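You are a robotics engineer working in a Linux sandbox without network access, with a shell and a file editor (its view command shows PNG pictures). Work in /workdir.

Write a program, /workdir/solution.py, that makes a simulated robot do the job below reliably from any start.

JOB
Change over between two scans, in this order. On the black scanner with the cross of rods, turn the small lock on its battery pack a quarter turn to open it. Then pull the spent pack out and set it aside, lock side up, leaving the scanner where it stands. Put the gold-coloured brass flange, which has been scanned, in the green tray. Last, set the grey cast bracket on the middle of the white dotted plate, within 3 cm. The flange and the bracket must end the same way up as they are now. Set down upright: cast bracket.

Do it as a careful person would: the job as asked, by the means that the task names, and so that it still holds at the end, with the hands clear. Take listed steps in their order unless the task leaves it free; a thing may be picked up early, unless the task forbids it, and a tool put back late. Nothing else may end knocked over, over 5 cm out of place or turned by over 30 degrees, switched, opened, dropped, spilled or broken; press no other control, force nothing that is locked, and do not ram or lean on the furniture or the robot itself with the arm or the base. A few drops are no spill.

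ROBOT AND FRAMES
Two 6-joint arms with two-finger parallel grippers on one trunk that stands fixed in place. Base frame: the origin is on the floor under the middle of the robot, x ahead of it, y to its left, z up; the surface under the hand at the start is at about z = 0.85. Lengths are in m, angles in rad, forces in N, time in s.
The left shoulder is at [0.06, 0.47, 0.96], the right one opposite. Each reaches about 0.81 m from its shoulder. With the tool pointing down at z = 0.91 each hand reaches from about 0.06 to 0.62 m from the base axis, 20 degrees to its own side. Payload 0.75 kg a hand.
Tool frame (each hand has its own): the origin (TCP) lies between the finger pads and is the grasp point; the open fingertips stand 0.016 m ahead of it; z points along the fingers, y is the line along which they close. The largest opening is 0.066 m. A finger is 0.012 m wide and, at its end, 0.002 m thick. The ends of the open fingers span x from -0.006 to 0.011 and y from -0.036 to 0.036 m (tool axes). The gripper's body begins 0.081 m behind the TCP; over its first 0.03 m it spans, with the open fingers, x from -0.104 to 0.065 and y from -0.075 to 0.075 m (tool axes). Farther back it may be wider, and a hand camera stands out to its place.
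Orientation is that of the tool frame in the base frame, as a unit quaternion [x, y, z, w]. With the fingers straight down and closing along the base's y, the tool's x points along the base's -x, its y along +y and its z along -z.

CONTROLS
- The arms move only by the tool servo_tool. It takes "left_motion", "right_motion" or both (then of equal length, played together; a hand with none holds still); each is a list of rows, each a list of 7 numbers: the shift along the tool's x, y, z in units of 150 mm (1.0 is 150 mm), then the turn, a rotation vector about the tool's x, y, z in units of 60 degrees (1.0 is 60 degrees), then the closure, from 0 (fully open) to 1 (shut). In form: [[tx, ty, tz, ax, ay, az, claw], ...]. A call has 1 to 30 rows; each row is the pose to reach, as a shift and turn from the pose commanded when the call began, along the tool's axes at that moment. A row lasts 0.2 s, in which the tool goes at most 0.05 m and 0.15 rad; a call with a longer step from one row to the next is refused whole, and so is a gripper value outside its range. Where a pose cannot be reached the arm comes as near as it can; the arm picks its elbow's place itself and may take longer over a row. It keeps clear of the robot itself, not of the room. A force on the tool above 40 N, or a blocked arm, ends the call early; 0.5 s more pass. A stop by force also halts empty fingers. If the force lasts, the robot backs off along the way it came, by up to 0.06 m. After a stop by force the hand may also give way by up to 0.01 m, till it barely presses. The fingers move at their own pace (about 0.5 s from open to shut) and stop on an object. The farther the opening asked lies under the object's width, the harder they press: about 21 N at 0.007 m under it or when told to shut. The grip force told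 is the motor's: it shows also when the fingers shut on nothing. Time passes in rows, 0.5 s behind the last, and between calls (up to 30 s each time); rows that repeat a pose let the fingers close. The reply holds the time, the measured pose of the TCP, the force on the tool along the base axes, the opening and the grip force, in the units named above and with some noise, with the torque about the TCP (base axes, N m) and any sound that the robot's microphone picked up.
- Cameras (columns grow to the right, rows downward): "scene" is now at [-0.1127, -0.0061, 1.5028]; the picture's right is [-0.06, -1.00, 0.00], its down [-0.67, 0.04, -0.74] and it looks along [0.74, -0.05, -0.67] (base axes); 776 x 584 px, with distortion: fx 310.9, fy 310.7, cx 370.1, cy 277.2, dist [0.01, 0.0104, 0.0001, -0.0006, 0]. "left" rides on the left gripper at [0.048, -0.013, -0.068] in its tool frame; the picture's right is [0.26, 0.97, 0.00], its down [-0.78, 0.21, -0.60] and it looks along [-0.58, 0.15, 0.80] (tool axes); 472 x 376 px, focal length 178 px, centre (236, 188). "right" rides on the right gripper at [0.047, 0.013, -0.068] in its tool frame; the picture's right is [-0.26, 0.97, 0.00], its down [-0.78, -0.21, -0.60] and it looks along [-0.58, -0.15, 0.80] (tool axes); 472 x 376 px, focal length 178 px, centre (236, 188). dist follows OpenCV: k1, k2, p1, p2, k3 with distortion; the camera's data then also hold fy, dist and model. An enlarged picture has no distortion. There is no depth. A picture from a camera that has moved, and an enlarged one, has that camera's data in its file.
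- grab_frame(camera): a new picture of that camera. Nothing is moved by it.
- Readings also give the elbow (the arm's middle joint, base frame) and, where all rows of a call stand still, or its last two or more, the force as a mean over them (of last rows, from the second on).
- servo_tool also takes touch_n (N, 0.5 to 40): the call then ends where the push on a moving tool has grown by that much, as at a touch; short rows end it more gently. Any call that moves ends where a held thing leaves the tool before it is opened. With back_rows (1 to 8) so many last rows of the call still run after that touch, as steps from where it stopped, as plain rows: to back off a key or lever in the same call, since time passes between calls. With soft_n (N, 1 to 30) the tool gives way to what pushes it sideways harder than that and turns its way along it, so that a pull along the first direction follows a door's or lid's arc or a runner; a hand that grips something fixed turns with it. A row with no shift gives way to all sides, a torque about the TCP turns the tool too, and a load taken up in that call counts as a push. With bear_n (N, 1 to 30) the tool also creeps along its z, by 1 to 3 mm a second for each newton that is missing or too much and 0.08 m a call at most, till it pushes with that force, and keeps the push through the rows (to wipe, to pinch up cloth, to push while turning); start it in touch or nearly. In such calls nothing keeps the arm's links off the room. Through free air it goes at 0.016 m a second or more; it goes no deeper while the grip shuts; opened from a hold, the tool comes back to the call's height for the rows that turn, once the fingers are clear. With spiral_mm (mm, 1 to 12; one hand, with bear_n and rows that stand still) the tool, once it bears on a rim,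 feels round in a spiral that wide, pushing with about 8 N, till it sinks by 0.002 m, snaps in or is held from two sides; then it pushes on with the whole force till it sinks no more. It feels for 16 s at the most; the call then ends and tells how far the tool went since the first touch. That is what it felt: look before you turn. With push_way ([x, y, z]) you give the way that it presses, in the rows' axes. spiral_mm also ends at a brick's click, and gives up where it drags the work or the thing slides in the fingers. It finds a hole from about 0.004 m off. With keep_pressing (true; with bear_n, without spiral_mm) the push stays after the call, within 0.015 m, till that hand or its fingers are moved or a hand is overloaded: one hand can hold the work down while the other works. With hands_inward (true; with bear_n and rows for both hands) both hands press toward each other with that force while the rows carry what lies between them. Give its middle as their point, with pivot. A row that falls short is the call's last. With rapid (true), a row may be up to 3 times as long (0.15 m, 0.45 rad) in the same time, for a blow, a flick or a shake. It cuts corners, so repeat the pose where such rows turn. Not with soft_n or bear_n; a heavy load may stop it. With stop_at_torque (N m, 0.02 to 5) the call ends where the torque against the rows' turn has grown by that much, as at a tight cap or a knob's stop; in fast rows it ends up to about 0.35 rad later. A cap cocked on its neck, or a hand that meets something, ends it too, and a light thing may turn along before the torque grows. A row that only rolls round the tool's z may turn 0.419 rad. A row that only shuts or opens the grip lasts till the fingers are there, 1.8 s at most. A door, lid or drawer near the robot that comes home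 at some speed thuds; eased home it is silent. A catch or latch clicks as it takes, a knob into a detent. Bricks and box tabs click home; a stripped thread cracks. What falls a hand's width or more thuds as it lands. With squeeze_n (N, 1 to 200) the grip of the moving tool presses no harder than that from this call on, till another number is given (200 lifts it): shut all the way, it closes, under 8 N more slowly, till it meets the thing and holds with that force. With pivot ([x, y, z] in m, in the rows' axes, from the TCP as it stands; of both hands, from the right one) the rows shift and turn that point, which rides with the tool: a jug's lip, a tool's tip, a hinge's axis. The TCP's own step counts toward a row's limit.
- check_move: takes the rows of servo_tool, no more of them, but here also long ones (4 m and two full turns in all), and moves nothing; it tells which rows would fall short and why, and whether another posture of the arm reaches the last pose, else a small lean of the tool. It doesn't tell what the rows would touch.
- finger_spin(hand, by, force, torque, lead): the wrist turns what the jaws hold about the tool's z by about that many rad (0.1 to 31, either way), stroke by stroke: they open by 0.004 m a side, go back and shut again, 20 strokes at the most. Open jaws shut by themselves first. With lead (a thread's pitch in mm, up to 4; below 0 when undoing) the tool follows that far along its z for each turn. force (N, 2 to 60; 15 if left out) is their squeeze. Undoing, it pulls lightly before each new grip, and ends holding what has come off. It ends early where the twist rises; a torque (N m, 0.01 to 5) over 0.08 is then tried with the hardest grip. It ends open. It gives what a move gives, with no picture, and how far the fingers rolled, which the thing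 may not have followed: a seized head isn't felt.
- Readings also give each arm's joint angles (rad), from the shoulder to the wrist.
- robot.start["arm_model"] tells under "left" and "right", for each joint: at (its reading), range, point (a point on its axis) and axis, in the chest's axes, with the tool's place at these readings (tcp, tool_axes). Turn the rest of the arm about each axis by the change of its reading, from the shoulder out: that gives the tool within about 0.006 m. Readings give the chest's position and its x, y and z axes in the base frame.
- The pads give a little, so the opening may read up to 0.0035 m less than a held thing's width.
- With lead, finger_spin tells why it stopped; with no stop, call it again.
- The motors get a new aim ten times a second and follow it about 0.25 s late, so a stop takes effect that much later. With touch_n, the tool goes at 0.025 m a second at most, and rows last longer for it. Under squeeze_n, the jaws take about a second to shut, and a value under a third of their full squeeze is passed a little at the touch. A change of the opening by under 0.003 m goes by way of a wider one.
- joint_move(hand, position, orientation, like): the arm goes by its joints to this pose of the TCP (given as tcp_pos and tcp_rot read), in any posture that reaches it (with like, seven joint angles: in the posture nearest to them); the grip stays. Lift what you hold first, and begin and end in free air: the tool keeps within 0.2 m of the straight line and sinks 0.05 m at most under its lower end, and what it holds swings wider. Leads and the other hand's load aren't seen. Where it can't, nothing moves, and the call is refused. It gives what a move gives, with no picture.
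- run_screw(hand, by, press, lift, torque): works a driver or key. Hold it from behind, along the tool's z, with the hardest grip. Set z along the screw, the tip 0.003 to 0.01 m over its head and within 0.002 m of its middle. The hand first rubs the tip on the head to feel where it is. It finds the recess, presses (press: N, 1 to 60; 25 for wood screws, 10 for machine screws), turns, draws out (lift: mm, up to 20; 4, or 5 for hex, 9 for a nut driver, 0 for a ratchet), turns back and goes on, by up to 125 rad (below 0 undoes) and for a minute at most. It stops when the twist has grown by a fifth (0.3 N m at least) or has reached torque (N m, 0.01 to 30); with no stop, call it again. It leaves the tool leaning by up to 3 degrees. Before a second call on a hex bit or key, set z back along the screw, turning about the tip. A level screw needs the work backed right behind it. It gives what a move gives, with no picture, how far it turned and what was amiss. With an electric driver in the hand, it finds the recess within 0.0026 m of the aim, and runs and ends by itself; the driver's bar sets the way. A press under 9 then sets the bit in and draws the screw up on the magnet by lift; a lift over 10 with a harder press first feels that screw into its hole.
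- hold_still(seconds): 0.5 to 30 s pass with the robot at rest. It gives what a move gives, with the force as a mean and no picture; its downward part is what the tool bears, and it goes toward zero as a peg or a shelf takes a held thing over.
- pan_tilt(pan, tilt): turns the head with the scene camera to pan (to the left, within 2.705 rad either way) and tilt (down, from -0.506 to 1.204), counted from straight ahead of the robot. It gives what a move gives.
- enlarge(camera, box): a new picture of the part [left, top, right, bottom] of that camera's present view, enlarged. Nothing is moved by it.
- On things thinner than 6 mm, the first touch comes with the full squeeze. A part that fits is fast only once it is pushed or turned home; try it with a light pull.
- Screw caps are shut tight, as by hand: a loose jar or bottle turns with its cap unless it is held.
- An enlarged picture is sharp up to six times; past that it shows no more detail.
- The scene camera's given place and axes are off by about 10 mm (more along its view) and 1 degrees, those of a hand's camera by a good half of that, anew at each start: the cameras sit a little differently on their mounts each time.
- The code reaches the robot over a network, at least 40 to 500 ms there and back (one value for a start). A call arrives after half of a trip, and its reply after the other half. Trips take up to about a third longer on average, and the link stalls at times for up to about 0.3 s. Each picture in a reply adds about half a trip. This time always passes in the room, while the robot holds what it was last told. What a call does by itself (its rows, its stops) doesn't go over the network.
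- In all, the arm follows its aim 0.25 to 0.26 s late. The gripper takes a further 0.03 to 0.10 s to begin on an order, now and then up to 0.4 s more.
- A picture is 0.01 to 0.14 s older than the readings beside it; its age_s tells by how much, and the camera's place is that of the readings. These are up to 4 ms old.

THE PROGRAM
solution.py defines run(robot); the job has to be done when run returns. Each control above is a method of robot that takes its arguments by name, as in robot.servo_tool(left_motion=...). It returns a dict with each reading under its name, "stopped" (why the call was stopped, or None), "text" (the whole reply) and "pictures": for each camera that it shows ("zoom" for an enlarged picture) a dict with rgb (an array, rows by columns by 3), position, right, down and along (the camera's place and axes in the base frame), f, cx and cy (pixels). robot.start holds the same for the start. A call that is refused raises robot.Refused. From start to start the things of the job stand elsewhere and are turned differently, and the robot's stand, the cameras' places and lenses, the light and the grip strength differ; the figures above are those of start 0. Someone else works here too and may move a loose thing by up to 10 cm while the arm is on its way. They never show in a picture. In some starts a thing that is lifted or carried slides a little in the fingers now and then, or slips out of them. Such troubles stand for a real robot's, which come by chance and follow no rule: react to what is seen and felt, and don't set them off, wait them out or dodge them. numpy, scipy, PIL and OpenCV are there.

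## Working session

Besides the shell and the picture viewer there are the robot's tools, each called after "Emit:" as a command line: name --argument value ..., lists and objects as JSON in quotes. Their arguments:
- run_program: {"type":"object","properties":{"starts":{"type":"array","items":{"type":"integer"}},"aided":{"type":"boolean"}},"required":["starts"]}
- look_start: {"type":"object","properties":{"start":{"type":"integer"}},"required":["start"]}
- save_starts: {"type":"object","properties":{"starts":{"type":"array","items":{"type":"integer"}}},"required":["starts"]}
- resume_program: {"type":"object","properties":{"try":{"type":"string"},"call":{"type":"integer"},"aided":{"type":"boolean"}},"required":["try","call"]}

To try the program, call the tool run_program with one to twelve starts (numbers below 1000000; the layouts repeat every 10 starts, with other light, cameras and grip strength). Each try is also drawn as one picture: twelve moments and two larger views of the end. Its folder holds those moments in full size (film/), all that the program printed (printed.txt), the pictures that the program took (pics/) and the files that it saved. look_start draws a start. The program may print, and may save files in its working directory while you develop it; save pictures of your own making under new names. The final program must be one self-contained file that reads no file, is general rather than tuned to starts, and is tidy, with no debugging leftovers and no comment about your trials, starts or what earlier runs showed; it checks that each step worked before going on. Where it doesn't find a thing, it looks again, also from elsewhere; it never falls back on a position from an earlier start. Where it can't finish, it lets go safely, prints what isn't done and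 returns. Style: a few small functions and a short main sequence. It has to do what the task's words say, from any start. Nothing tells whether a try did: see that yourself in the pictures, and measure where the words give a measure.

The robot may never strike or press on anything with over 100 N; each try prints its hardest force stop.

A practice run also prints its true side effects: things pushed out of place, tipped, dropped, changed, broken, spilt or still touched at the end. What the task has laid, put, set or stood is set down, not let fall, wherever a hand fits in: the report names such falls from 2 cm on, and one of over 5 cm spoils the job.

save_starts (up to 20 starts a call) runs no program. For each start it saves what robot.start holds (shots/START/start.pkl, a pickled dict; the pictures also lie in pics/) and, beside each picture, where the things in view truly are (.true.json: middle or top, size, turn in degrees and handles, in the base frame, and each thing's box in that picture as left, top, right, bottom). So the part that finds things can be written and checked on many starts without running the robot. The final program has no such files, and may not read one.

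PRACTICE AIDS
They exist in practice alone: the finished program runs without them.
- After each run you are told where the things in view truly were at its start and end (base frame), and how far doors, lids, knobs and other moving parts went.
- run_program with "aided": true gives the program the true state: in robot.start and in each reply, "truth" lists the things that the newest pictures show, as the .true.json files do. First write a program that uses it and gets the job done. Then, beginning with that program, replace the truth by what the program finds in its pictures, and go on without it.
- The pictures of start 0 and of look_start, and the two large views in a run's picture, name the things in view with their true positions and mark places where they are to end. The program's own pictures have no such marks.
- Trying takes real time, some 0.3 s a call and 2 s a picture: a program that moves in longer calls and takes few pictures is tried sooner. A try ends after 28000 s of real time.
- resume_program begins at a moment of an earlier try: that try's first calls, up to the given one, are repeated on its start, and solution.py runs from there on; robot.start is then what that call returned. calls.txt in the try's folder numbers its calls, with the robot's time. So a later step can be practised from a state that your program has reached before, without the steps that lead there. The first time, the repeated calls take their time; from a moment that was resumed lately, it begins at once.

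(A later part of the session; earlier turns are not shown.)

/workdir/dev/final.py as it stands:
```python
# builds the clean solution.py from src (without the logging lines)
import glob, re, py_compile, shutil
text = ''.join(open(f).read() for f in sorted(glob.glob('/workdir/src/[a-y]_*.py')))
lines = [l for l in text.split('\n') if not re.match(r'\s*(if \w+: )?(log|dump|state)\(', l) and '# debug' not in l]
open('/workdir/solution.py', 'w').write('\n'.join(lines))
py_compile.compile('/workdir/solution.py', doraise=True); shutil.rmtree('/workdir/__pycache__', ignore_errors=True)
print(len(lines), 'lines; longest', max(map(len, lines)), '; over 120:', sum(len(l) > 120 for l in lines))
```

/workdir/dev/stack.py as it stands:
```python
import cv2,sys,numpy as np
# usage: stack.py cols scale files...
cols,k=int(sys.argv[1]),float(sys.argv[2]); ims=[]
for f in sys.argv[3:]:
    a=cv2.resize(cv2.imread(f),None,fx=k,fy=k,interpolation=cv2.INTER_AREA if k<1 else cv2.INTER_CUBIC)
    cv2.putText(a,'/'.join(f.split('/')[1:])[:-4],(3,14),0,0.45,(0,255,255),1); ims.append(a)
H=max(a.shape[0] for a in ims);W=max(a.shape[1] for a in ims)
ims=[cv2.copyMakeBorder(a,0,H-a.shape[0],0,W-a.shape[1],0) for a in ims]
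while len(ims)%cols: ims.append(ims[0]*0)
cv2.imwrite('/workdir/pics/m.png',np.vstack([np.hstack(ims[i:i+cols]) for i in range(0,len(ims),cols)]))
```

```bash
cd /workdir && cat src/b_shape.py src/c_models.py src/d_vision.py; cat dev/test_drop.py dev/s.py dev/dbg.py
```

```text
# ---------------------------------------------------------------- edge models (in mm)

class Shape:
    """Points along the edges of convex solids and of flat marks (bright on their left)."""

    def __init__(self, solids=(), marks=(), spacing=3.0):
        edges, self.hulls = [], []
        for corners in solids:
            hull = ConvexHull(corners)
            self.hulls.append(hull.equations * [1, 1, 1, MM])
            for face, others in enumerate(hull.neighbors):
                for k, other in enumerate(others):
                    n1, n2 = hull.equations[[face, other], :3]
                    if other > face and n1 @ n2 < 0.9999:
                        edges.append((*hull.points[np.delete(hull.simplices[face], k)], n1, n2, False))
        for line, normal in marks:
            line = np.array(line, float)
            edges += [(a, b, normal, normal, True) for a, b in zip(line, line[1:])]
        samples = []
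        for a, b, *rest in edges:
            count = max(1, int(length(b - a) / spacing + 0.37))
            way = (b - a) / length(b - a)
            samples += [((a + (b - a) * (k + 0.5) / count) * MM, way, *rest) for k in range(count)]
        self.points, self.ways, self.n1, self.n2, self.marked = map(np.array, zip(*samples))

    def seen_from(self, eye):
        """Indices of the points that show as an edge from this place (own frame)."""
        sight = eye - self.points
        sight /= length(sight)[:, None]
        f1, f2 = (self.n1 * sight).sum(1), (self.n2 * sight).sum(1)
        crease = (self.n1 * self.n2).sum(1) < 0.8
        seen = np.where(self.marked, f1 > 0.25, (f1 * f2 < 0) | (crease & (f1 > 0)))
        start = self.points + 2 * MM * sight
        for planes in self.hulls:
            rate = sight @ planes[:, :3].T + 1e-12
            reach = -(start @ planes[:, :3].T + planes[:, 3] + 0.2 * MM) / rate
            seen &= np.where(rate < 0, reach, 0).max(1).clip(0) > np.where(rate > 0, reach, 9).min(1)
        return np.flatnonzero(seen)


def box(xs, ys, zs):
    return np.array(list(itertools.product(xs, ys, zs)), float)


def ring(centre, radius, normal=UP, count=12):
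    """A closed polygon, anticlockwise about the normal."""
    u = np.cross(normal, [0.6, 0.48, 0.64])
    angles = np.linspace(0, 2 * np.pi, count + 1)[:, None]
    return centre + radius * (np.cos(angles) * u + np.sin(angles) * np.cross(normal, u)) / length(u)


def disc(start, end, radius, count=24):
    axis = np.subtract(end, start) / length(np.subtract(end, start))
    return np.vstack([ring(centre, radius, axis, count)[1:] for centre in (start, end)])


def hole(centre, radius, count=8):
    return ring(centre, radius, UP, count)[::-1], UP



def fingers(gap):
    """The fingers' outline as the hand camera sees it (tool frame)."""
    lines = ([(7.3, 0, 16), (-2.4, 0, 16), (-15.5, 3.6, -20)],
             [(13.3, 15.4, -14), (7.3, 2.3, 16)],
             [(-0.4, 2.3, -6), (-9.1, 4.8, -30)])
    marks = [([(x, side * (gap / 2 / MM + y), z) for x, y, z in line][::-side], np.array([0.6, 0, -0.8]))
             for side in (1, -1) for line in lines]
    return Shape(marks=marks, spacing=1.5)


def octagon(half_x, half_y, z):
    """A closed section of the pack, anticlockwise."""
    right = np.array([(half_x - 4, -half_y), (half_x, 4 - half_y), (half_x, half_y - 4), (half_x - 4, half_y)])
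    return np.c_[np.vstack([right, -right, right[0]]) + [0, 11], np.full(9, z)]


def stripe(start, end, across):
    """The two long edges of a light stripe on an upright face."""
    normal = np.cross(end - start, across)
    return [([start, end], normal / length(normal)), ([end + across, start + across], normal / length(normal))]


# Scanner and pack: origin on the pack's top under the lock, y toward the letter A and away from the rods.
LETTER = [([(x, 12.05 + y, 0) for x, y in line + line[:1]], UP) for line in (
    [(6.07, 0), (1.54, 12.45), (-1.54, 12.45), (-6.07, 0), (-3.48, 0), (-2.38, 3.18), (2.38, 3.18), (3.48, 0)],
    [(1.78, 5.14), (-1.78, 5.14), (0, 10.53)])]
DOTS = [(ring((0, -103, -44.4) + 79 * rod + 8.4 * face, 5.1, face, 8), face)
        for rod in np.array([(1, 0, 0), (-1, 0, 0), UP])
        for face in np.array([(0, 1, 0), (0, -1, 0), np.cross(rod, (0, 1, 0)), np.cross((0, 1, 0), rod)], float)]
RIM = octagon(18.2, 25.3, -8.8)
BAND = [edge for a, b in zip(RIM, RIM[1:]) for edge in stripe(a, b, 2.5 * UP)]
RIBS = [edge for side in (1, -1) for y in range(1, 22, 5)
        for edge in stripe(*(np.array([18 * side, y - 1.1 * side, z]) for z in (-12, -22)), [0, 2.2 * side, 0])]
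CAP = np.vstack([octagon(15.1, 22.1, 0), octagon(18.1, 25.2, -6.3)])
PACK_MARKS = LETTER * 3 + BAND + RIBS + [(ring(1.9 * UP, 8.2, UP, 16), UP)]
PACK_EDGES = Shape([np.vstack([CAP, octagon(18.1, 25.2, -30)])], PACK_MARKS, spacing=2.5)
SCANNER_EDGES = Shape(marks=LETTER + DOTS, spacing=2)
SCANNER_DETAIL = Shape([CAP], PACK_MARKS + DOTS, spacing=2.5)
WING_EDGES = Shape([box((-9.8, 9.8), (-1.8, 1.8), (1.8, 12))], spacing=1)

# The other things: origin under their middle.
FLANGE_EDGES = Shape(
    [disc((0, 0, 0), (0, 0, 9.5), 40, 32), disc((0, 0, 9.5), (0, 0, 40), 20)],
    [hole((0, 0, 40), 13, 16)] + [hole(turn(k * 60 * DEG).apply([30, 0, 9.5]), 3.5) for k in range(6)])
PLATE_EDGES = Shape(
    [box((-64.8, 64.8), (-49.5, 49.5), (2, 16))],
    [hole((-51.2 + 13 * i, -27.2 + 13.4 * j, 16), 2.7, 4) for i in range(9) for j in range(6)], spacing=4)
BRACKET_EDGES = Shape(
    [box((-44.3, 44.3), (-29.4, 29.4), (0.5, 9.6)), box((35.5, 44.3), (-29.4, 29.4), (0.5, 63.3)),
     [(x, y, z) for y in (-4.1, 4.1) for x, z in ((-35.8, 9.6), (35.5, 9.6), (35.5, 58.1))],
     disc((-30.8, -18.5, 9.6), (-30.8, -18.5, 16.8), 8.4), disc((35.5, 18.6, 42.5), (26, 18.6, 42.5), 8.3)])
TRAY_EDGES = Shape(
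    [box((-110, 110), (-80, 80), (1, 42.5))],
    [([(x * 106.7, y * 76.7, 42.5) for x, y in ((1, 1), (1, -1), (-1, -1), (-1, 1), (1, 1))], UP)], spacing=8)

# ---------------------------------------------------------------- pictures

class View:
    """A picture without distortion, with its camera's place."""

    def __init__(self, picture, mount=None):
        self.rgb, self.f = picture["rgb"], picture["f"]
        self.centre = np.array([picture["cx"], picture["cy"]]) - 0.5
        self.size = np.array(self.rgb.shape[1::-1])
        axes = np.array([picture["right"], picture["down"], picture["along"]])
        self.camera = Pose(np.array(picture["position"]), Rot.from_matrix(axes.T))
        if mount:
            self.camera = self.camera.times(mount)
        self.grey = np.sqrt(self.rgb.mean(2, dtype=np.float32) / 255)
        self.slope = [ndimage.gaussian_filter(self.grey, 1.0, order=order) for order in ((0, 1), (1, 0))]

    def project(self, points):
        local = (points - self.camera.pos) @ self.camera.rot.as_matrix()
        return local[..., :2] / local[..., 2:].clip(1e-3) * self.f + self.centre

    def on_level(self, point, z):
        """Where the line of sight through the point meets a level plane."""
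        sight = point - self.camera.pos
        return point + sight * (z - point[2]) / sight[2]

    def inside(self, pixels):
        return ((pixels > 2) & (pixels < self.size - 3)).all(-1)

    def outline(self, shape, pose):
        """The shape's visible edge points, their pixels and the unit vectors across the edges."""
        index = shape.seen_from(pose.local(self.camera.pos))
        pixels = self.project(pose.at(shape.points[index]))
        way = self.project(pose.at(shape.points[index] + 1e-4 * shape.ways[index])) - pixels
        return index, pixels, way[:, ::-1] * [1, -1] / (length(way)[:, None] + 1e-9)

    def edge_maps(self, slack):
        """For 16 directions, signed and unsigned: how well an edge shows within slack pixels."""
        gx, gy = self.slope
        size = np.hypot(gx, gy) + 1e-6
        kernel = np.ones((2 * slack + 1,) * 2, np.uint8)
        maps = [cv2.dilate(size / (size + 0.008) * ((gx * np.cos(a) + gy * np.sin(a)) / size).clip(0) ** 8, kernel)
                for a in np.arange(16, dtype=np.float32) * np.pi / 8]
        return np.array(maps + [np.maximum(maps[k], maps[k - 8]) for k in range(16)])

    def nearest_edges(self, pixels, across, marked, reach):
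        """How far across each model edge the picture's edge lies, and how clear it is (0 to 1)."""
        steps = np.arange(-reach - 1, reach + 1.01, 0.5)
        where = (pixels[:, None] + steps[:, None] * across[:, None]).T[::-1]
        gx, gy = (ndimage.map_coordinates(g, where, order=1).T for g in self.slope)
        rise = gx * across[:, :1] + gy * across[:, 1:]
        rise = np.where(marked[:, None], rise, abs(rise))
        rise *= rise ** 2 / (gx ** 2 + gy ** 2 + 1e-12)
        left, mid, right = rise[:, :-4], rise[:, 2:-2], rise[:, 4:]
        clear = np.where((mid >= rise[:, 1:-3]) & (mid >= rise[:, 3:-1]), mid.clip(0), 0)
        clear /= clear + np.where(marked, 0.02, 0.008)[:, None]
        best = np.arange(len(pixels)), (clear * np.exp(-0.5 * (steps[2:-2] / reach) ** 2)).argmax(1)
        between = (right - left) / (2 * (2 * mid - left - right).clip(1e-6))
        return steps[2:-2][best[1]] + between[best].clip(-0.5, 0.5), clear[best]


def search(shape, view, spots, rots, slack, anchor=(0, 0, 0), keep=4):
    """The likeliest poses that put the shape's anchor point on one of the spots."""
    if not len(spots):
        return []
    maps, found = view.edge_maps(slack), []
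    width = 0.2 * length(spots[0] - view.camera.pos)  # within a tile this wide the shape looks much the same
    tiles = np.unique(np.floor(spots[:, :2] / width), axis=0, return_inverse=True)[1].ravel()
    for tile, rot in itertools.product(set(tiles), rots):
        places = spots[tiles == tile] - rot.apply(anchor)
        index, _, across = view.outline(shape, Pose(places.mean(0), rot))
        layer = np.round(bearing(across.T) * 8 / np.pi).astype(int) % 16 + 16 * ~shape.marked[index]
        for every, kept in ((len(index) // 40 + 1, 30), (1, 1)):
            pixels = view.project(places[:, None] + rot.apply(shape.points)[index[::every]])
            u, v = np.round(pixels).clip(0, view.size - 1).astype(int).transpose(2, 0, 1)
            scores = (maps[layer[::every], v, u] * view.inside(pixels)).sum(1) / max(len(index), 1)
            places = places[np.argsort(-scores)[:kept]]
        found.append((scores.max(), Pose(places[0], rot)))
    best = []
    for _, pose in sorted(found, key=lambda item: -item[0]):
        if all(length(pose.pos - p.pos) > 0.008 or pose.angle_to(p) > 0.3 for p in best):
            best.append(pose)
        if len(best) == keep:
            break
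    return best


def refine(shape, views, guess, doubt, reaches=(5, 4, 3, 2, 2, 2)):
    """Fits the pose to the edges; doubt is the guess's spread (x, y, z, then turns). Gives (match, pose)."""
    def moved(x):
        return Pose(guess.pos + x[:3] * doubt[:3], Rot.from_rotvec(x[3:] * doubt[3:]) * guess.rot)

    doubt, x, match = np.array(doubt), np.zeros(6), 0.0
    for reach in reaches:
        poses, rows = [moved(x + step) for step in np.vstack([np.zeros(6), 0.01 * np.eye(6)])], []
        for view in views:
            index, pixels, across = view.outline(shape, poses[0])
            use = view.inside(pixels)
            if use.any():
                index, pixels, across = index[use], pixels[use], across[use]
                rates = [((view.project(p.at(shape.points[index])) - pixels) * across).sum(1) / 0.01 for p in poses[1:]]
                rows.append(np.column_stack([*rates, *view.nearest_edges(pixels, across, shape.marked[index], reach)]))
        if sum(map(len, rows)) < 8:
            return 0.0, guess
        rates, off, clear = np.split(np.vstack(rows), [6, 7], axis=1)
        step = np.zeros((6, 1))
        for scale in (reach, reach / 2, reach / 3):
            weighted = rates * clear ** 2 / (1 + ((off - rates @ step) / scale) ** 2)
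            step = np.linalg.solve(weighted.T @ rates + 2 * np.eye(6), weighted.T @ off - 2 * x[:, None])
        x += step.ravel()
        match = np.mean(clear * np.exp(-0.5 * ((off - rates @ step) / 1.2) ** 2))
    return match, moved(x)


def best_fit(shape, views, guesses, doubt):
    fits = (refine(shape, views, guess, doubt) for guess in guesses)
    return max(fits, key=lambda fit: fit[0], default=(0.0, None))


def enlarged(robot, camera, whole, point, focal, mount):
    """A closer picture round the point, with about this focal length."""
    half = whole.size / np.clip(focal / whole.f, 1.05, 6) / 2
    middle = np.clip(whole.project(point), half, whole.size - half)
    reply = robot.enlarge(camera=camera, box=[int(v) for v in (*(middle - half), *(middle + half))])
    return View(reply["pictures"]["zoom"], mount)

_carry, _dropped = carry, set()
def carry(cell, arm, thing, grip, goals, onto):
    if thing not in _dropped:
        _dropped.add(thing)
        rng = np.random.default_rng(int(abs(arm.pose.pos.sum()) * 1e7))
        put, way = plan_carry(arm, thing, grip, goals(), cell.room(thing))
        arm.settle(way[0], within=6 * MM, tries=1)
        k = rng.integers(len(way) // 3 if thing is not PACK else 1, len(way))
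        arm.move(*way[1:k + 1] or way[:1], pace=0.6)
        log("SLIP test", thing.name, k, len(way), arm.pose.pos / MM)
        arm.open()
        raise Hitch("test drop")
    return _carry(cell, arm, thing, grip, goals, onto)
# compact summary of runs: python3 dev/s.py 024
import sys,glob,re
for d in sorted(glob.glob('runs/%s_*'%sys.argv[1])):
    try: L=open(d+'/log.txt').read().split('\n')
    except Exception: continue
    print('##',d[5:],open(d+'/printed.txt').read().strip()[:100])
    print('   wing',[ (l.split()[1],l.split()[2]) for l in L if l.startswith('  wing')], 'hand min',min([float(re.search(r' (0\.\d+) \[',l).group(1)) for l in L if l.startswith('  hand') and re.search(r' (0\.\d+) \[',l)] or [0]), 'takes',[l.split(' [')[0][6:10] for l in L if l.startswith('carry')])
    for l in L:
        if l.startswith(('STOP','SLIP','  too wide','MOVED')): print('   ',re.sub(r'stopped in row|the commanded.*?\[','[',l)[:170])

import pickle, builtins
np.set_printoptions(precision=1, suppress=True, linewidth=200)
_log=[]
def _r(x):
    if isinstance(x,(float,np.floating)): return round(float(x),2)
    if isinstance(x,(list,tuple)): return [_r(y) for y in x]
    return x
def log(*a):
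    with open('log.txt','a') as f: builtins.print(*[_r(x) for x in a],file=f)
def finish(): pass
def state(a, tag=''):
    L=a.last; s=a.side
    log('  ',tag,'t',L['t'],'pos',a.pose.pos/MM,'F',L[s+'_wrist_force'],'gap',a.gap*1000,L[s+'_gripper_force'])
_n=[0]
def dump(tag, views, items, k=1.0):
    ims=[]
    for view in views:
        a=(255*(view.rgb[:,:,::-1]/255.)**0.7).astype(np.uint8).copy()
        for (sh,pose),col in zip(items,itertools.cycle([(0,0,255),(0,255,0),(255,0,255),(255,255,0),(0,255,255)])):
            if pose is None: continue
            for u in view.outline(sh,pose)[1]:
                if abs(u).max()<1e4: cv2.circle(a,(int(u[0]*16),int(u[1]*16)),10,col,-1,cv2.LINE_AA,4)
        ims.append(a)
    H=max(a.shape[0] for a in ims)
    _n[0]+=1; log('    -> d%02d'%_n[0])
    cv2.imwrite('d%02d_%s.jpg'%(_n[0],tag.replace(' ','_')), np.hstack([cv2.copyMakeBorder(a,0,H-a.shape[0],0,0,0) for a in ims]))
```

```bash
cd /workdir && python3 dev/final.py && cp -r src dev/src_046 && python3 dev/s.py 046 | cut -c1-200 && grep -n "SLIP\|head flange" runs/046_start163/log.txt | tail -20 && ls runs/046_start163 | tail -20
```

```text
1100 lines; longest 120 ; over 120: 0
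## 046_start160 Stopped: the battery pack is not to be seen on the bench. Not done: setting the pack aside, putting 
   wing [('0.56', '1.68'), ('0.65', '90.06')] hand min 0.51 takes ['batt']
    SLIP test battery pack 3 9 [ 633.9  283.5 1071.5]
    SLIPPED or held up test drop
## 046_start161 The change-over is done.
   wing [('0.59', '-0.35'), ('0.66', '90.13')] hand min 0.57 takes ['batt', 'batt', 'flan', 'flan', 'brac', 'brac']
    SLIP test battery pack 6 7 [ 483.7  379.5 1000.8]
    SLIPPED or held up test drop
    SLIP test flange 3 11 [482.  -32.5 954.6]
    SLIPPED or held up test drop
    SLIP test bracket 7 9 [520.6 -95.4 927.7]
    SLIPPED or held up test drop
## 046_start162 The change-over is done.
   wing [('0.51', '0.25'), ('0.61', '90.35')] hand min 0.34 takes ['batt', 'batt', 'flan', 'flan', 'brac', 'brac']
    SLIP test battery pack 2 7 [567.6 334.5 997.9]
    SLIPPED or held up test drop
    SLIP test flange 7 11 [430.2 -13.5 964. ]
    SLIPPED or held up test drop
    SLIP test bracket 5 8 [ 499.5 -194.5  923.9]
    SLIPPED or held up test drop
## 046_start163 Stopped: the flange is not to be seen on the bench. Not done: putting the flange in the tray, settin
   wing [('0.57', '0.33'), ('0.56', '81.7'), ('0.54', '80.98'), ('0.66', '90.46')] hand min 0.68 takes ['batt', 'batt', 'flan']
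    SLIP test battery pack 6 7 [ 453.1  353.7 1016.6]
    SLIPPED or held up test drop
    SLIP test flange 5 8 [480.9  25.2 963.3]
    SLIPPED or held up test drop
## 046_start164 Stopped: the battery pack doesn't stay where it belongs. Not done: setting the pack aside, putting t
   wing [('0.55', '0.09'), ('0.56', '88.13')] hand min 0.64 takes ['batt', 'batt', 'batt', 'batt', 'batt', 'batt']
    SLIP test battery pack 2 8 [548.6 219.2 999. ]
    SLIPPED or held up test drop
    STOP [ 4 (left hand): the force on the tool passed its limit at 44 N (the readings [-4.0, 4.6, 1.0] 65.8 [399.   65.9 911.4] 0.76
    STOP [ 2 (left hand): the force on the tool passed its limit at 49 N (the readings [-4.3, 5.5, 2.0] 65.5 [399.2  65.5 911.2] 0.76
    STOP [ 5 (left hand): the force on the tool passed its limit at 48 N (the readings [-4.3, 3.8, 1.6] 65.5 [399.4  65.3 911. ] 0.77
    STOP [ 4 (left hand): the force on the tool passed its limit at 43 N (the readings [-7.1, 7.7, -0.3] 65.8 [399.8  64.7 910.9] 0.77
    STOP [ 4 (left hand): the force on the tool passed its limit at 40 N (the readings [-3.2, 4.7, 1.3] 65.5 [399.7  64.2 910.6] 0.78
    STOP [ 4 (left hand): the force on the tool passed its limit at 43 N (the readings [-4.2, 5.2, 0.2] 65.5 [400.1  63.5 910.4] 0.78
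    SLIPPED or held up the left arm is held up
    STOP [ 3 (left hand): the force on the tool passed its limit at 41 N (the readings [-3.3, 5.0, 0.9] 65.5 [399.3  68.9 910.2] 0.78
    STOP [ 5 (left hand): the force on the tool passed its limit at 40 N (the readings [-3.0, 5.5, 1.0] 65.5 [399.3  68.6 910.2] 0.78
    STOP [ 5 (left hand): the force on the tool passed its limit at 42 N (the readings [-3.0, 4.6, 1.9] 65.5 [399.7  68.  910.1] 0.78
    STOP [ 5 (left hand): the force on the tool passed its limit at 46 N (the readings [-4.3, 5.1, 0.0] 65.8 [400.1  66.9 910.1] 0.77
    STOP [ 6 (left hand): the force on the tool passed its limit at 48 N (the readings [-3.2, 6.0, 0.3] 65.5 [400.5  66.2 910. ] 0.78
    STOP [ 6 (left hand): the force on the tool passed its limit at 47 N (the readings [-4.9, 6.3, 0.6] 65.5 [400.8  65.1 909.9] 0.77
    SLIPPED or held up the left arm is held up
## 046_start165 Stopped: the battery pack is out of reach. Not done: setting the pack aside, putting the flange in t
   wing [('0.55', '-0.03'), ('0.6', '89.0')] hand min 0.37 takes ['batt']
    SLIP test battery pack 2 7 [ 567.1  190.1 1004.2]
    SLIPPED or held up test drop
## 046_start166 The change-over is done.
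   wing [('0.52', '-0.01'), ('0.65', '90.25')] hand min 0.54 takes ['batt', 'batt', 'flan', 'flan', 'flan', 'brac', 'brac']
    SLIP test battery pack 4 7 [ 599.5  303.8 1006.3]
    SLIPPED or held up test drop
    SLIP test flange 8 9 [439.4   6.9 944.7]
    SLIPPED or held up test drop
    SLIP test bracket 4 9 [ 515.9 -181.   920.3]
    SLIPPED or held up test drop
## 046_start169 The change-over is done.
   wing [('0.57', '0.89'), ('0.66', '90.08')] hand min 0.49 takes ['batt', 'batt', 'flan', 'flan', 'brac', 'brac']
    SLIP test battery pack 6 7 [ 489.4  326.6 1007.6]
    SLIPPED or held up test drop
    STOP [ 7 (left hand): the force on the tool passed its limit at 40 N (the readings [-0.4, 1.6, 0.2] 35.2 [584.7 161.4 901.5] 1.3
    SLIPPED or held up the right hand has lost its hold
    STOP [ 1 (right hand): the held thing left the tool; [-0.1, -3.0, 1.2] 65.9 [ 138.6  352.6 1129.2] 1.73
    SLIP test bracket 2 7 [ 467.4 -158.2  929.4]
    SLIPPED or held up test drop
## 046_start187 The change-over is done.
   wing [('0.61', '1.26'), ('0.61', '90.02')] hand min 0.47 takes ['batt', 'batt', 'flan', 'flan', 'brac', 'brac', 'brac']
    SLIP test battery pack 2 7 [672.3 196.3 996. ]
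    SLIPPED or held up test drop
    STOP [ 4 (right hand): the held thing left the tool; [4.4, 1.4, 2.3] 0.0 [ 534.8 -296.7  964.1] 1.54
    SLIPPED or held up the right hand has lost its hold
    SLIP test bracket 4 9 [ 444.3 -272.5  924.2]
    SLIPPED or held up test drop
64:  head flange 0.76 [539.4 -90.2 865.1] 60.0 tilt 0.15
86:SLIP test battery pack 6 7 [ 453.1  353.7 1016.6]
87:SLIPPED or held up test drop
92:  head flange 0.77 [540.  -89.6 865.9] 60.04 tilt 0.23
125:  head flange 0.77 [540.2 -89.7 865.7] 60.04 tilt 0.22
128:  head flange 0.78 [540.  -89.7 866. ] 60.03 tilt 0.21
143:SLIP test flange 5 8 [480.9  25.2 963.3]
144:SLIPPED or held up test drop
149:  head flange 0.23 [537.5 -89.8 870.9] 60.23 tilt 3.17
151:  head flange 0.53 [477.9 106.1 893. ] 114.9 tilt 99.22
153:  head flange 0.45 [481.  106.2 888.3] 123.39 tilt 102.46
155:  head flange 0.45 [480.7 106.1 888.4] -161.0 tilt 102.96
157:  head flange 0.53 [479.6 105.1 886.2] -141.86 tilt 91.66
159:  head flange 0.54 [479.6 105.  886.2] 104.38 tilt 91.68
161:  head flange 0.5 [495.1 108.2 874. ] 8.69 tilt 85.4
163:  head flange 0.52 [478.4 107.3 892.1] 111.22 tilt 99.18
165:  head flange 0.52 [479.4 107.4 891.1] -179.27 tilt 99.34
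167:  head flange 0.44 [481.8 107.3 886.8] 124.22 tilt 103.03
d39_hand_flange.jpg
d40_hand_flange.jpg
d41_head_tray.jpg
d42_head_tray.jpg
d43_head_flange.jpg
d44_head_flange.jpg
d45_head_flange.jpg
d46_head_flange.jpg
d47_head_flange.jpg
d48_head_flange.jpg
d49_head_flange.jpg
d50_head_flange.jpg
d51_head_flange.jpg
d52_head_flange.jpg
film
film.png
log.txt
pics
printed.txt
solution.py
```

```bash
cd /workdir && python3 dev/stack.py 3 0.6 runs/046_start163/d4[4-9]_head_flange.jpg && sed -n 140,175p runs/046_start163/log.txt | cut -c1-200
```

```text
   lifted t 278.1 pos [536.  -93.8 904.9] F [0.8, 0.1, -15.3] gap 39.7 23.4
carry flange 12.85 [461.5  78.6 854. ] rise 60.0 clear 5.68
  settle [-0.4  0.2 -1.1] [ 0.1 -0.   0.2]
SLIP test flange 5 8 [480.9  25.2 963.3]
SLIPPED or held up test drop
  head tray 0.47 [508.7  95.1 848.3] 5.32 tilt 0.59
    -> d41
  head tray 0.75 [508.7  84.5 849.3] 5.27 tilt 0.47
    -> d42
  head flange 0.23 [537.5 -89.8 870.9] 60.23 tilt 3.17
    -> d43
  head flange 0.53 [477.9 106.1 893. ] 114.9 tilt 99.22
    -> d44
  head flange 0.45 [481.  106.2 888.3] 123.39 tilt 102.46
    -> d45
  head flange 0.45 [480.7 106.1 888.4] -161.0 tilt 102.96
    -> d46
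  head flange 0.53 [479.6 105.1 886.2] -141.86 tilt 91.66
    -> d47
  head flange 0.54 [479.6 105.  886.2] 104.38 tilt 91.68
    -> d48
  head flange 0.5 [495.1 108.2 874. ] 8.69 tilt 85.4
    -> d49
  head flange 0.52 [478.4 107.3 892.1] 111.22 tilt 99.18
    -> d50
  head flange 0.52 [479.4 107.4 891.1] -179.27 tilt 99.34
    -> d51
  head flange 0.44 [481.8 107.3 886.8] 124.22 tilt 103.03
    -> d52
Traceback (most recent call last):
  File "solution.py", line 1148, in run
    see_through(cell, step)
    ~~~~~~~~~~~^^^^^^^^^^^^
  File "solution.py", line 1134, in see_through
    return step(cell)
  File "solution.py", line 1099, in move_flange
```

View /workdir/pics/m.png

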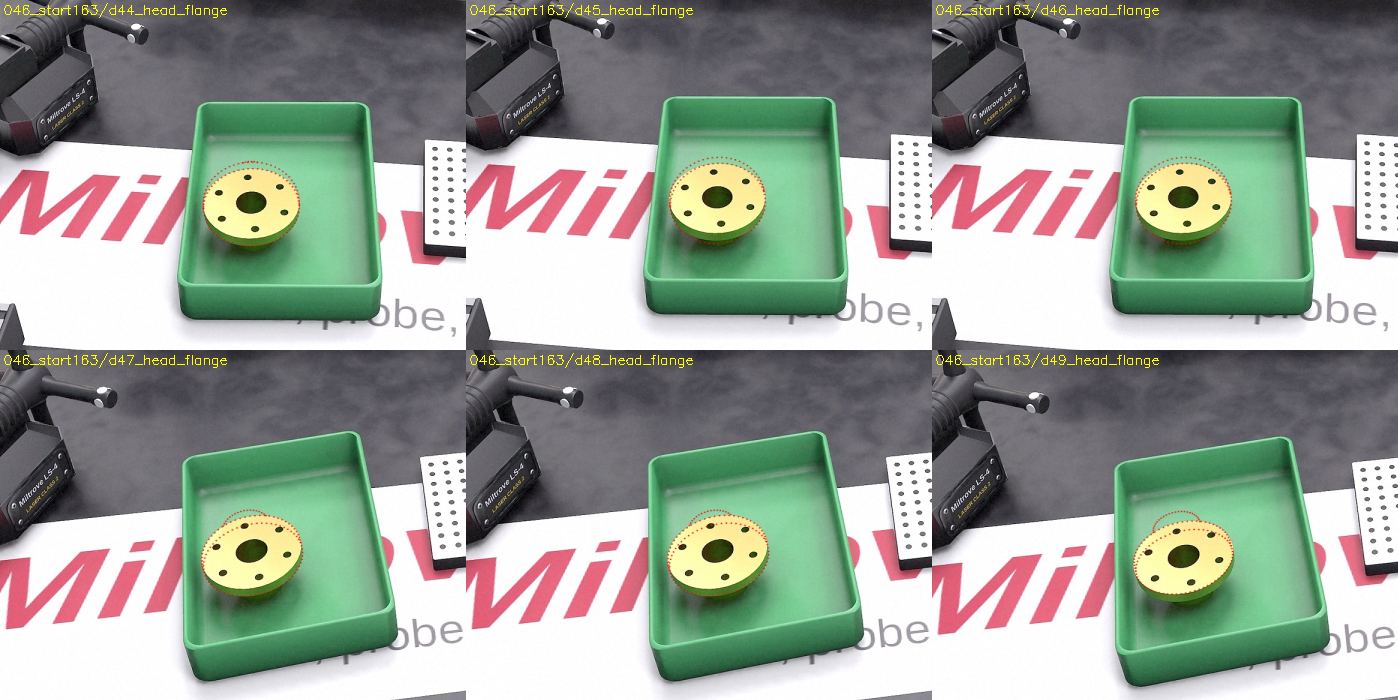

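```bash
cd /workdir && grep -v "^    ->" runs/046_start164/log.txt | sed -n '/SLIP test/,$p' | grep -v "STOP\|lowered" | cut -c1-190 | head -90
```

```text
SLIP test battery pack 2 8 [548.6 219.2 999. ]
SLIPPED or held up test drop
  head tray 0.6 [376.2 -62.8 838.8] 81.91 tilt 1.2
  head plate 0.55 [ 541.6 -189.7  847.9] -0.17 tilt 0.73
  head flange 0.72 [ 540.7 -189.7  864.9] 59.85 tilt 0.58
  head bracket 0.64 [ 366.3 -242.3  834.5] -89.92 tilt 1.51
  head battery pack 0.22 [585.5 231.3 990.1] 36.72 tilt 2.44
  head battery pack 0.29 [698.  213.3 884. ] -64.71 tilt 14.42
  head battery pack 0.29 [620.6 161.3 882.8] 94.44 tilt 6.79
  head battery pack 0.28 [706.  197.7 884.1] -79.27 tilt 3.4
  head battery pack 0.76 [408.9  86.9 862.5] -164.99 tilt 86.67
plan grip battery pack 40.12 ['left', 26.67, -170.52, 50.0, 0.12, 583.79]
  head battery pack 0.76 [408.8  86.8 862.7] -165.24 tilt 86.64
  hand battery pack 0.73 [402.4  81.6 866.4] 114.46 lean [  8.5 -56.7   0. ] off [-8.7 -5.3  3.9]
plan grip battery pack 29.28 ['left', 13.42, -163.75, 50.0, -0.88, 553.18]
  settle [0.9 0.  3.9] [-0.8 -0.8  0.2]
  hand battery pack 0.66 [404.   82.2 866.5] 99.84 lean [  8.5 -56.7   0. ] off [ 2.3  0.6 -0.5]
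  settle [ 1.4 -5.3 19.8] [-2.8 -1.  -0.1]
SLIPPED or held up the left arm is held up
  head tray 0.57 [376.3 -67.1 839.1] 82.02 tilt 1.16
  head plate 0.55 [ 541.7 -189.7  847.8] -0.16 tilt 0.74
  head flange 0.72 [ 540.6 -189.7  865. ] 59.83 tilt 0.57
  head bracket 0.67 [ 367.6 -243.2  832.5] -91.02 tilt 0.24
  head battery pack 0.53 [407.9  86.5 864. ] -95.15 tilt 86.33
  head battery pack 0.42 [407.4  63.3 865.6] 11.4 tilt 1.88
  head battery pack 0.41 [402.9  84.9 866.5] -168.75 tilt 1.69
  head battery pack 0.38 [400.2  85.2 869.9] -173.58 tilt 2.99
plan grip battery pack 42.3 ['left', 9.67, 120.25, 50.0, -1.21, 568.54]
  head battery pack 0.54 [408.1  87.5 863.6] -91.02 tilt 86.04
  head battery pack 0.42 [406.8  63.2 866.4] 11.45 tilt 1.77
  head battery pack 0.4 [401.6  84.9 868.1] -169.14 tilt 1.25
  head battery pack 0.36 [403.   63.5 870.8] 6.51 tilt 3.27
  hand battery pack 0.69 [403.   82.2 867.1] 113.59 lean [  8.1 -56.7   0. ] off [-7.5 -5.3  3.4]
plan grip battery pack 28.81 ['left', 13.58, -167.76, 50.0, 0.14, 556.15]
  settle [ 1.  -0.1  3.2] [-0.3 -0.3  0.1]
  hand battery pack 0.68 [403.1  82.5 867.1] 132.59 lean [  8.6 -56.6   0. ] off [ 0.9  0.3 -0.2]
  settle [ 2.7 -2.9 18.4] [-1.5 -1.3 -0. ]
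SLIPPED or held up the left arm is held up
  head tray 0.56 [371.  -70.5 846.7] 81.69 tilt 0.47
  head plate 0.55 [ 541.8 -189.7  847.8] -0.17 tilt 0.74
  head flange 0.72 [ 540.8 -189.7  864.8] 59.83 tilt 0.59
  head bracket 0.66 [ 367.9 -243.4  832.1] -91.16 tilt 0.25
  head battery pack 0.81 [409.2  86.7 862.3] -171.28 tilt 86.68
plan grip battery pack 39.5 ['left', 8.68, -170.18, 50.0, -0.37, 550.73]
  head battery pack 0.8 [409.6  86.7 861.8] -170.67 tilt 86.7
  hand battery pack 0.76 [404.   82.4 867.7] 167.34 lean [  8.2 -56.6   0. ] off [-8.2 -4.4  6.1]
plan grip battery pack 28.37 ['left', 10.52, -165.96, 50.0, -0.41, 550.67]
  settle [ 0.1 -1.2  1. ] [-0.9 -0.8 -0.1]
  hand battery pack 0.67 [403.5  82.4 866.4] 88.67 lean [  8.6 -56.7   0. ] off [ 0.5  0.  -1.9]
  settle [ 0.7  0.6 -0.5] [-0.4 -0.6  0.4]
  settle [ 0.2  0.7 -1.4] [-0.  -0.1  0.2]
   gripped t 395.4 pos [396.1  71.2 871.8] F [-1.2, 5.0, 7.0] gap 49.4 22.9
   lifted t 397.1 pos [393.9  71.5 885.8] F [-5.0, 5.1, -7.2] gap 49.4 23.1
carry battery pack 13.46 [440.  110.  866.3] rise 50.0 clear 15.71
  settle [-0.5  0.4 -1. ] [ 0.3  0.4 -0.2]
  carried [-1. -2.  1.]
  settle [-0.4 -0.6  0.7] [ 0.  -0.1 -0.1]
   opened t 415.5 pos [447.3  99.3 871.4] F [1.6, -1.9, 6.2] gap 66.0 0.1
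  hand battery pack 0.72 [441.6 109.6 867.6] 154.86 lean [ 50.4 -27.3   0. ] off [-0.1 -0.5  1.7]
  head battery pack 0.77 [444.5 111.5 866.1] -127.63 tilt 88.03
plan grip battery pack 28.92 ['left', 10.04, -113.86, 50.0, 19.47, 539.35]
  head battery pack 0.77 [445.1 111.6 865.5] -129.91 tilt 88.08
  hand battery pack 0.76 [442.1 109.9 867. ] -152.02 lean [ 50.2 -27.5   0. ] off [-5.5 -1.8  2.1]
plan grip battery pack 18.36 ['left', 10.89, -120.23, 50.0, 21.39, 539.99]
  settle [ 0.4 -0.9  0.1] [-0.1 -0.  -0.1]
  hand battery pack 0.7 [441.4 109.7 866.2] 92.2 lean [ 50.4 -27.2   0. ] off [ 0.4 -0.1 -1.4]
  settle [-1.7 -2.2 -0.7] [ 0.1 -0.2 -0.4]
  settle [0.8 1.2 1. ] [ 0.2  0.2 -0. ]
   gripped t 469.1 pos [447.4  99.6 875.1] F [5.2, -4.8, 9.7] gap 49.7 22.5
   lifted t 471.1 pos [446.6 101.1 885.6] F [-1.1, 0.0, -8.7] gap 49.7 22.9
carry battery pack 13.43 [440.  110.  866.4] rise 20.0 clear 13.31
  settle [-0.2  0.4 -3.1] [0.  0.2 0.1]
  carried [1.2 0.  0.8]
  settle [-0.6  0.4  1. ] [0.  0.  0.3]
   opened t 482.8 pos [449.   97.5 874.8] F [1.2, -0.5, 2.3] gap 66.0 0.2
  hand battery pack 0.75 [442.9 107.3 867.6] 152.28 lean [ 50.5 -27.1   0. ] off [ 0.7 -2.7  1.5]
  head battery pack 0.77 [445.3 109.5 865.8] -127.61 tilt 88.11
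plan grip battery pack 28.91 ['left', 10.12, -113.69, 50.0, 19.83, 540.94]
  head battery pack 0.76 [445.4 109.6 865.6] -127.21 tilt 88.05
  hand battery pack 0.77 [442.8 107.5 867. ] -172.43 lean [ 50.4 -27.3   0. ] off [-5.2 -2.1  1.8]
plan grip battery pack 18.75 ['left', 5.9, -120.4, 50.0, 20.22, 545.95]
  settle [ 1.5 -0.6  2.1] [-0.3 -0.3  0.2]
  hand battery pack 0.69 [442.  107.8 866.4] 98.41 lean [ 50.4 -27.3   0. ] off [ 0.3  0.3 -1. ]
  settle [-1.6 -0.8 -1.4] [ 0.2 -0.1 -0.1]
  settle [ 0.4 -0.2  1.1] [ 0.1 -0.1 -0.1]
   gripped t 536.5 pos [447.2  95.5 876.1] F [8.2, -7.4, 9.2] gap 49.4 22.9
   lifted t 538.2 pos [446.1  96.6 886.1] F [4.7, -4.3, -8.4] gap 49.4 22.9
carry battery pack 11.49 [440.  110.  866.6] rise 20.0 clear 22.09
  settle [-0.7  0.3 -2.4] [0.1 0.3 0.1]
  carried [-0.2  0.5 -3.7]
```

View /workdir/runs/046_start164/film.png

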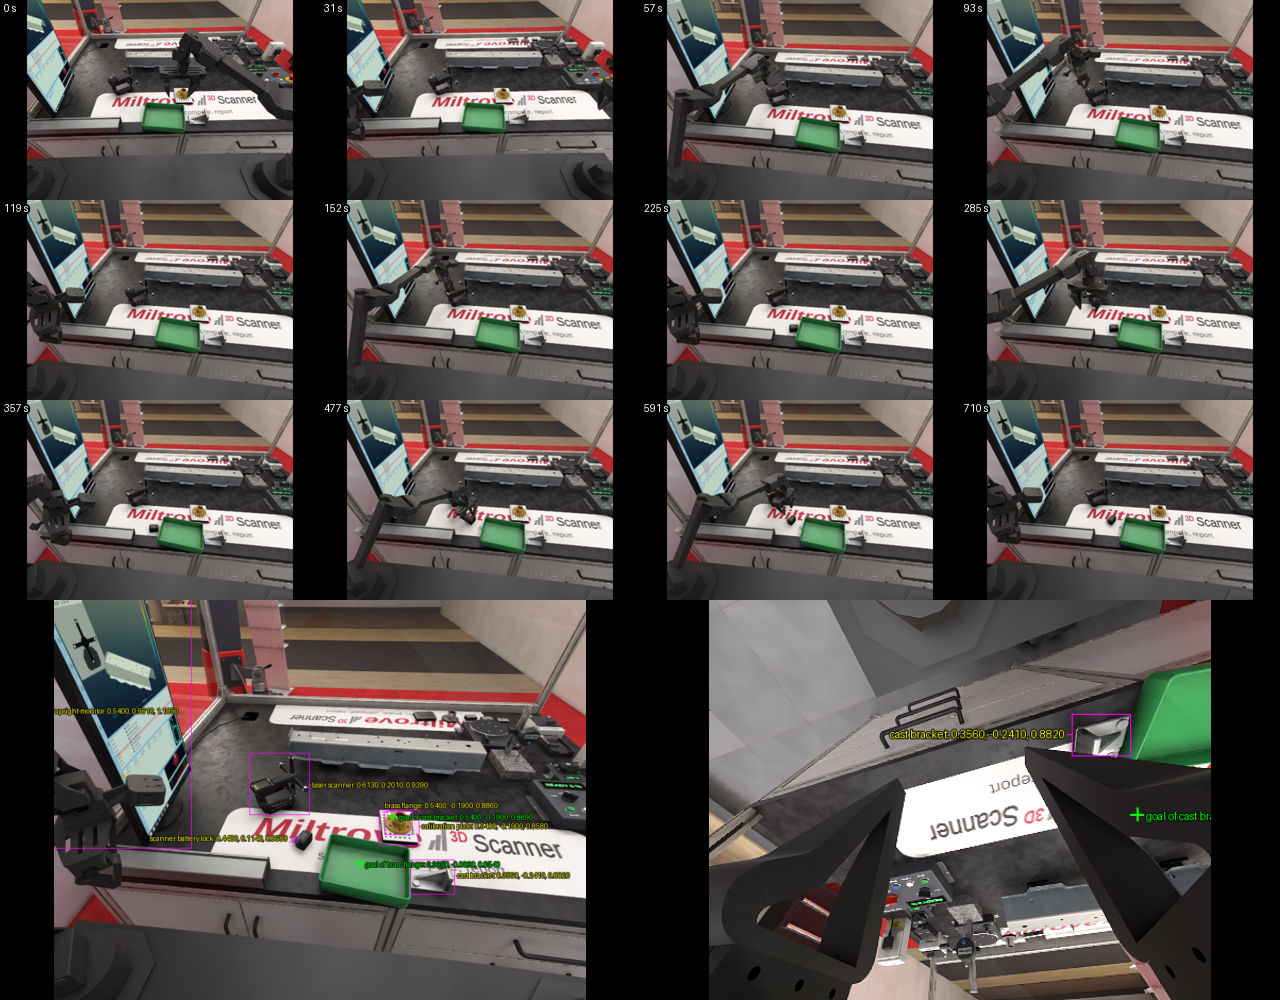

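```bash
cd /workdir && cat dev/off.py dev/mc.py; cat dev/test_rec.py; grep -v "^    ->" runs/046_start165/log.txt | sed -n '/SLIP test/,$p' | cut -c1-190 | head -20
```

```text
# offline planning harness
import glob, pickle, time
src = open('src/a_head.py').read() + "\ndef _r(x): return round(float(x),1) if isinstance(x,(float,np.floating)) else [_r(y) for y in x] if isinstance(x,(list,tuple)) else x\ndef log(*a): print(*map(_r,a))\ndef dump(*a): pass\ndef state(*a): pass\ndef finish(): pass\nnp.set_printoptions(precision=1, suppress=True, linewidth=200)\n" + ''.join(open(f).read() for f in sorted(glob.glob('src/[b-y]_*.py')))
exec(src)
class R: start = pickle.load(open('shots/0/start.pkl','rb'))
LAY = {
0: ((.692,.276,-94),(.54,-.09),(.395,.114,167),(.376,-.219,174)),
1: ((.604,.372,-6),(.54,-.09),(.383,.128,9),(.33,-.141,-63)),
2: ((.614,.343,78),(.54,-.19),(.418,.056,5),(.365,-.224,61)),
3: ((.586,.345,49),(.54,-.09),(.503,.097,-177),(.374,-.142,-66)),
4: ((.589,.229,33),(.54,-.19),(.366,-.058,-97),(.356,-.239,-91)),
5: ((.617,.201,102),(.54,-.19),(.375,.005,-107),(.333,-.206,116)),
6: ((.669,.354,90),(.59,-.14),(.622,.075,143),(.448,-.246,148)),
7: ((.712,.226,95),(.54,-.29),(.525,-.045,-34),(.339,-.253,84)),
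8: ((.576,.33,43),(.54,-.19),(.564,.017,-116),(.33,-.32,12)),
9: ((.622,.292,79),(.54,-.09),(.414,.144,41),(.425,-.195,-2))}
def mkcell(n):
    s,p,t,b = LAY[n]
    c = Cell(R)
    c.places = {SCANNER: Pose(np.array([s[0],s[1],BENCH+.137]),turn(s[2]*DEG)), PLATE: Pose(np.array([*p,BENCH]),turn(0)), FLANGE: Pose(np.array([*p,BENCH+.016]),turn(0)),
      TRAY: Pose(np.array([*t[:2],BENCH]),turn(t[2]*DEG)), BRACKET: Pose(np.array([*b[:2],BENCH]),turn(b[2]*DEG))}
    return c
def topview(c, pts=(), hands=()):
    S=520; im=np.full((int(.62*S),int(1.15*S),3),255,np.uint8)
    P=lambda p:(int((0.62-p[1])*S),int((0.85-p[0])*S))
    for pose,boxes in c.room():
        for b in boxes:
            if b[2][1]==BENCH: continue
            q=[P(pose.at([x,y,0])) for x,y in ((b[0][0],b[1][0]),(b[0][1],b[1][0]),(b[0][1],b[1][1]),(b[0][0],b[1][1]))]
            cv2.polylines(im,[np.array(q)],True,(0,0,0),1)
    for p,col in pts: cv2.circle(im,P(p),2,col,-1)
    for h in hands:
        for p in h.at(HAND_POINTS): cv2.circle(im,P(p),0,(255,0,0),-1)
        cv2.circle(im,P(h.pos),4,(255,0,255),-1)
    cv2.rectangle(im,(0,0),im.shape[1::-1],(0,0,0))
    return im
def sheet(ims,cols=3):
    while len(ims)%cols: ims.append(np.zeros_like(ims[0]))
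    cv2.imwrite('pics/m.png',np.vstack([np.hstack(ims[i:i+cols]) for i in range(0,len(ims),cols)]))
exec(open('dev/off.py').read())
import sys
def log(*a): pass
def attempt(c,seat):
    try:
        g=[x for x in c.free_spots(PACK, seat) if length((x[1]-seat)[:2])>0.12]; g+=list(lying_spots(c,g))
        pose=c.places[PACK]; room=c.room(PACK)
        arm,grip,w=plan_grip([c.left],PACK,pose,g,room)
        arm.pose=arm.within_reach(pose.times(grip).shifted(UP*0.018))
        put,way=plan_carry(arm,PACK,grip,g,room); c.places[PACK]=p=put.times(grip.inverse())
        return ('lay' if p.fallen else 'UP'),(round(np.arccos(-grip.axis[2])/DEG),round(clearance(pose.times(grip).at(HAND_POINTS),room)/MM),round(clearance(put.at(HAND_POINTS),room)/MM),round(max(length(arm.wrist(p)) for p in way)/MM))
    except Failed as e: return 'FAIL',str(e)[:9]
for yaw in range(0,360,45):
    c=mkcell(int(sys.argv[1])); seat=c.places[SCANNER].pos
    spot=np.array([float(sys.argv[2]),float(sys.argv[3]),0]); face=yaw//45%2
    rot=turn(yaw*DEG)*Rot.from_euler('y',90*DEG)*turn(face*90*DEG)
    c.places[PACK]=Pose(spot+UP*(BENCH+(0.018,0.025)[face])-rot.apply(PACK.anchor),rot); t=time.time()
    out=[]
    for k in range(3):
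        out+=attempt(c,seat)
        if out[-2]!='lay': break
    print(yaw,face,*out,'%.0fs'%(time.time()-t),flush=True)

def run(robot):
    cell = Cell(robot); cell.head.face(0.1)
    for arm in (cell.left, cell.right): arm.park()
    cell.left.calibrate(); cell.left.park()
    for thing in (TRAY, PLATE, FLANGE, BRACKET): cell.find(thing)
    S=((.585,.346,56),(.589,.229,36),(.613,.343,82),(.617,.201,102),(.694,.276,-93))
    t=cell.places[TRAY].pos
    k=int(np.argmin([length(t[:2]-np.array(p)) for p in ((.5,.08),(.366,-.058),(.418,.056),(.375,.005),(.395,.11))]))
    x,y,a=S[k]
    cell.places[SCANNER]=cell.places[PACK]=Pose(np.array([x,y,.987]),turn(a*DEG))
    try: remove_pack(cell); print('ok')
    except Failed as e: print(e)
SLIP test battery pack 2 7 [ 567.1  190.1 1004.2]
SLIPPED or held up test drop
  head tray 0.6 [375.1   4.1 852.4] 72.99 tilt 1.04
  head plate 0.55 [ 536.8 -191.3  851. ] -0.43 tilt 0.17
  head flange 0.71 [ 535.5 -191.2  868.8] -0.36 tilt 0.38
  head bracket 0.64 [ 338.3 -210.2  839.4] 115.64 tilt 0.77
  head battery pack 0.38 [620.  195.9 986.9] 104.63 tilt 7.81
  head battery pack 0.37 [616.5 195.4 989.7] 110.38 tilt 8.99
  head battery pack 0.33 [601.1 188.2 988.7] -69.44 tilt 10.43
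  head battery pack 0.33 [767.1 230.9 879.2] 107.17 tilt 13.34
plan grip battery pack 16.03 ['left', 33.0, 14.63, 36.0, 26.77, 569.67]
  head battery pack 0.33 [618.8 195.4 988.1] 104.03 tilt 7.2
  head battery pack 0.37 [628.3 199.9 977.5] 113.25 tilt 13.52
  head battery pack 0.35 [611.3 190.7 980.2] -67.04 tilt 15.02
  head battery pack 0.29 [732.3 230.5 887.7] -100.29 tilt 20.86
  hand battery pack 0.37 [622.2 194.4 990.6] 104.31 lean [-0.6 -2.6  0. ] off [ 0.6 -3.3  1.2]
  head battery pack 0.39 [621.9 196.3 985.4] 104.51 tilt 8.02
  head battery pack 0.33 [609.4 190.5 981.4] -74.98 tilt 13.65
  head battery pack 0.37 [745.7 216.6 883.2] 13.83 tilt 16.67
  head battery pack 0.3 [739.1 225.6 885.9] -72.96 tilt 25.31
```

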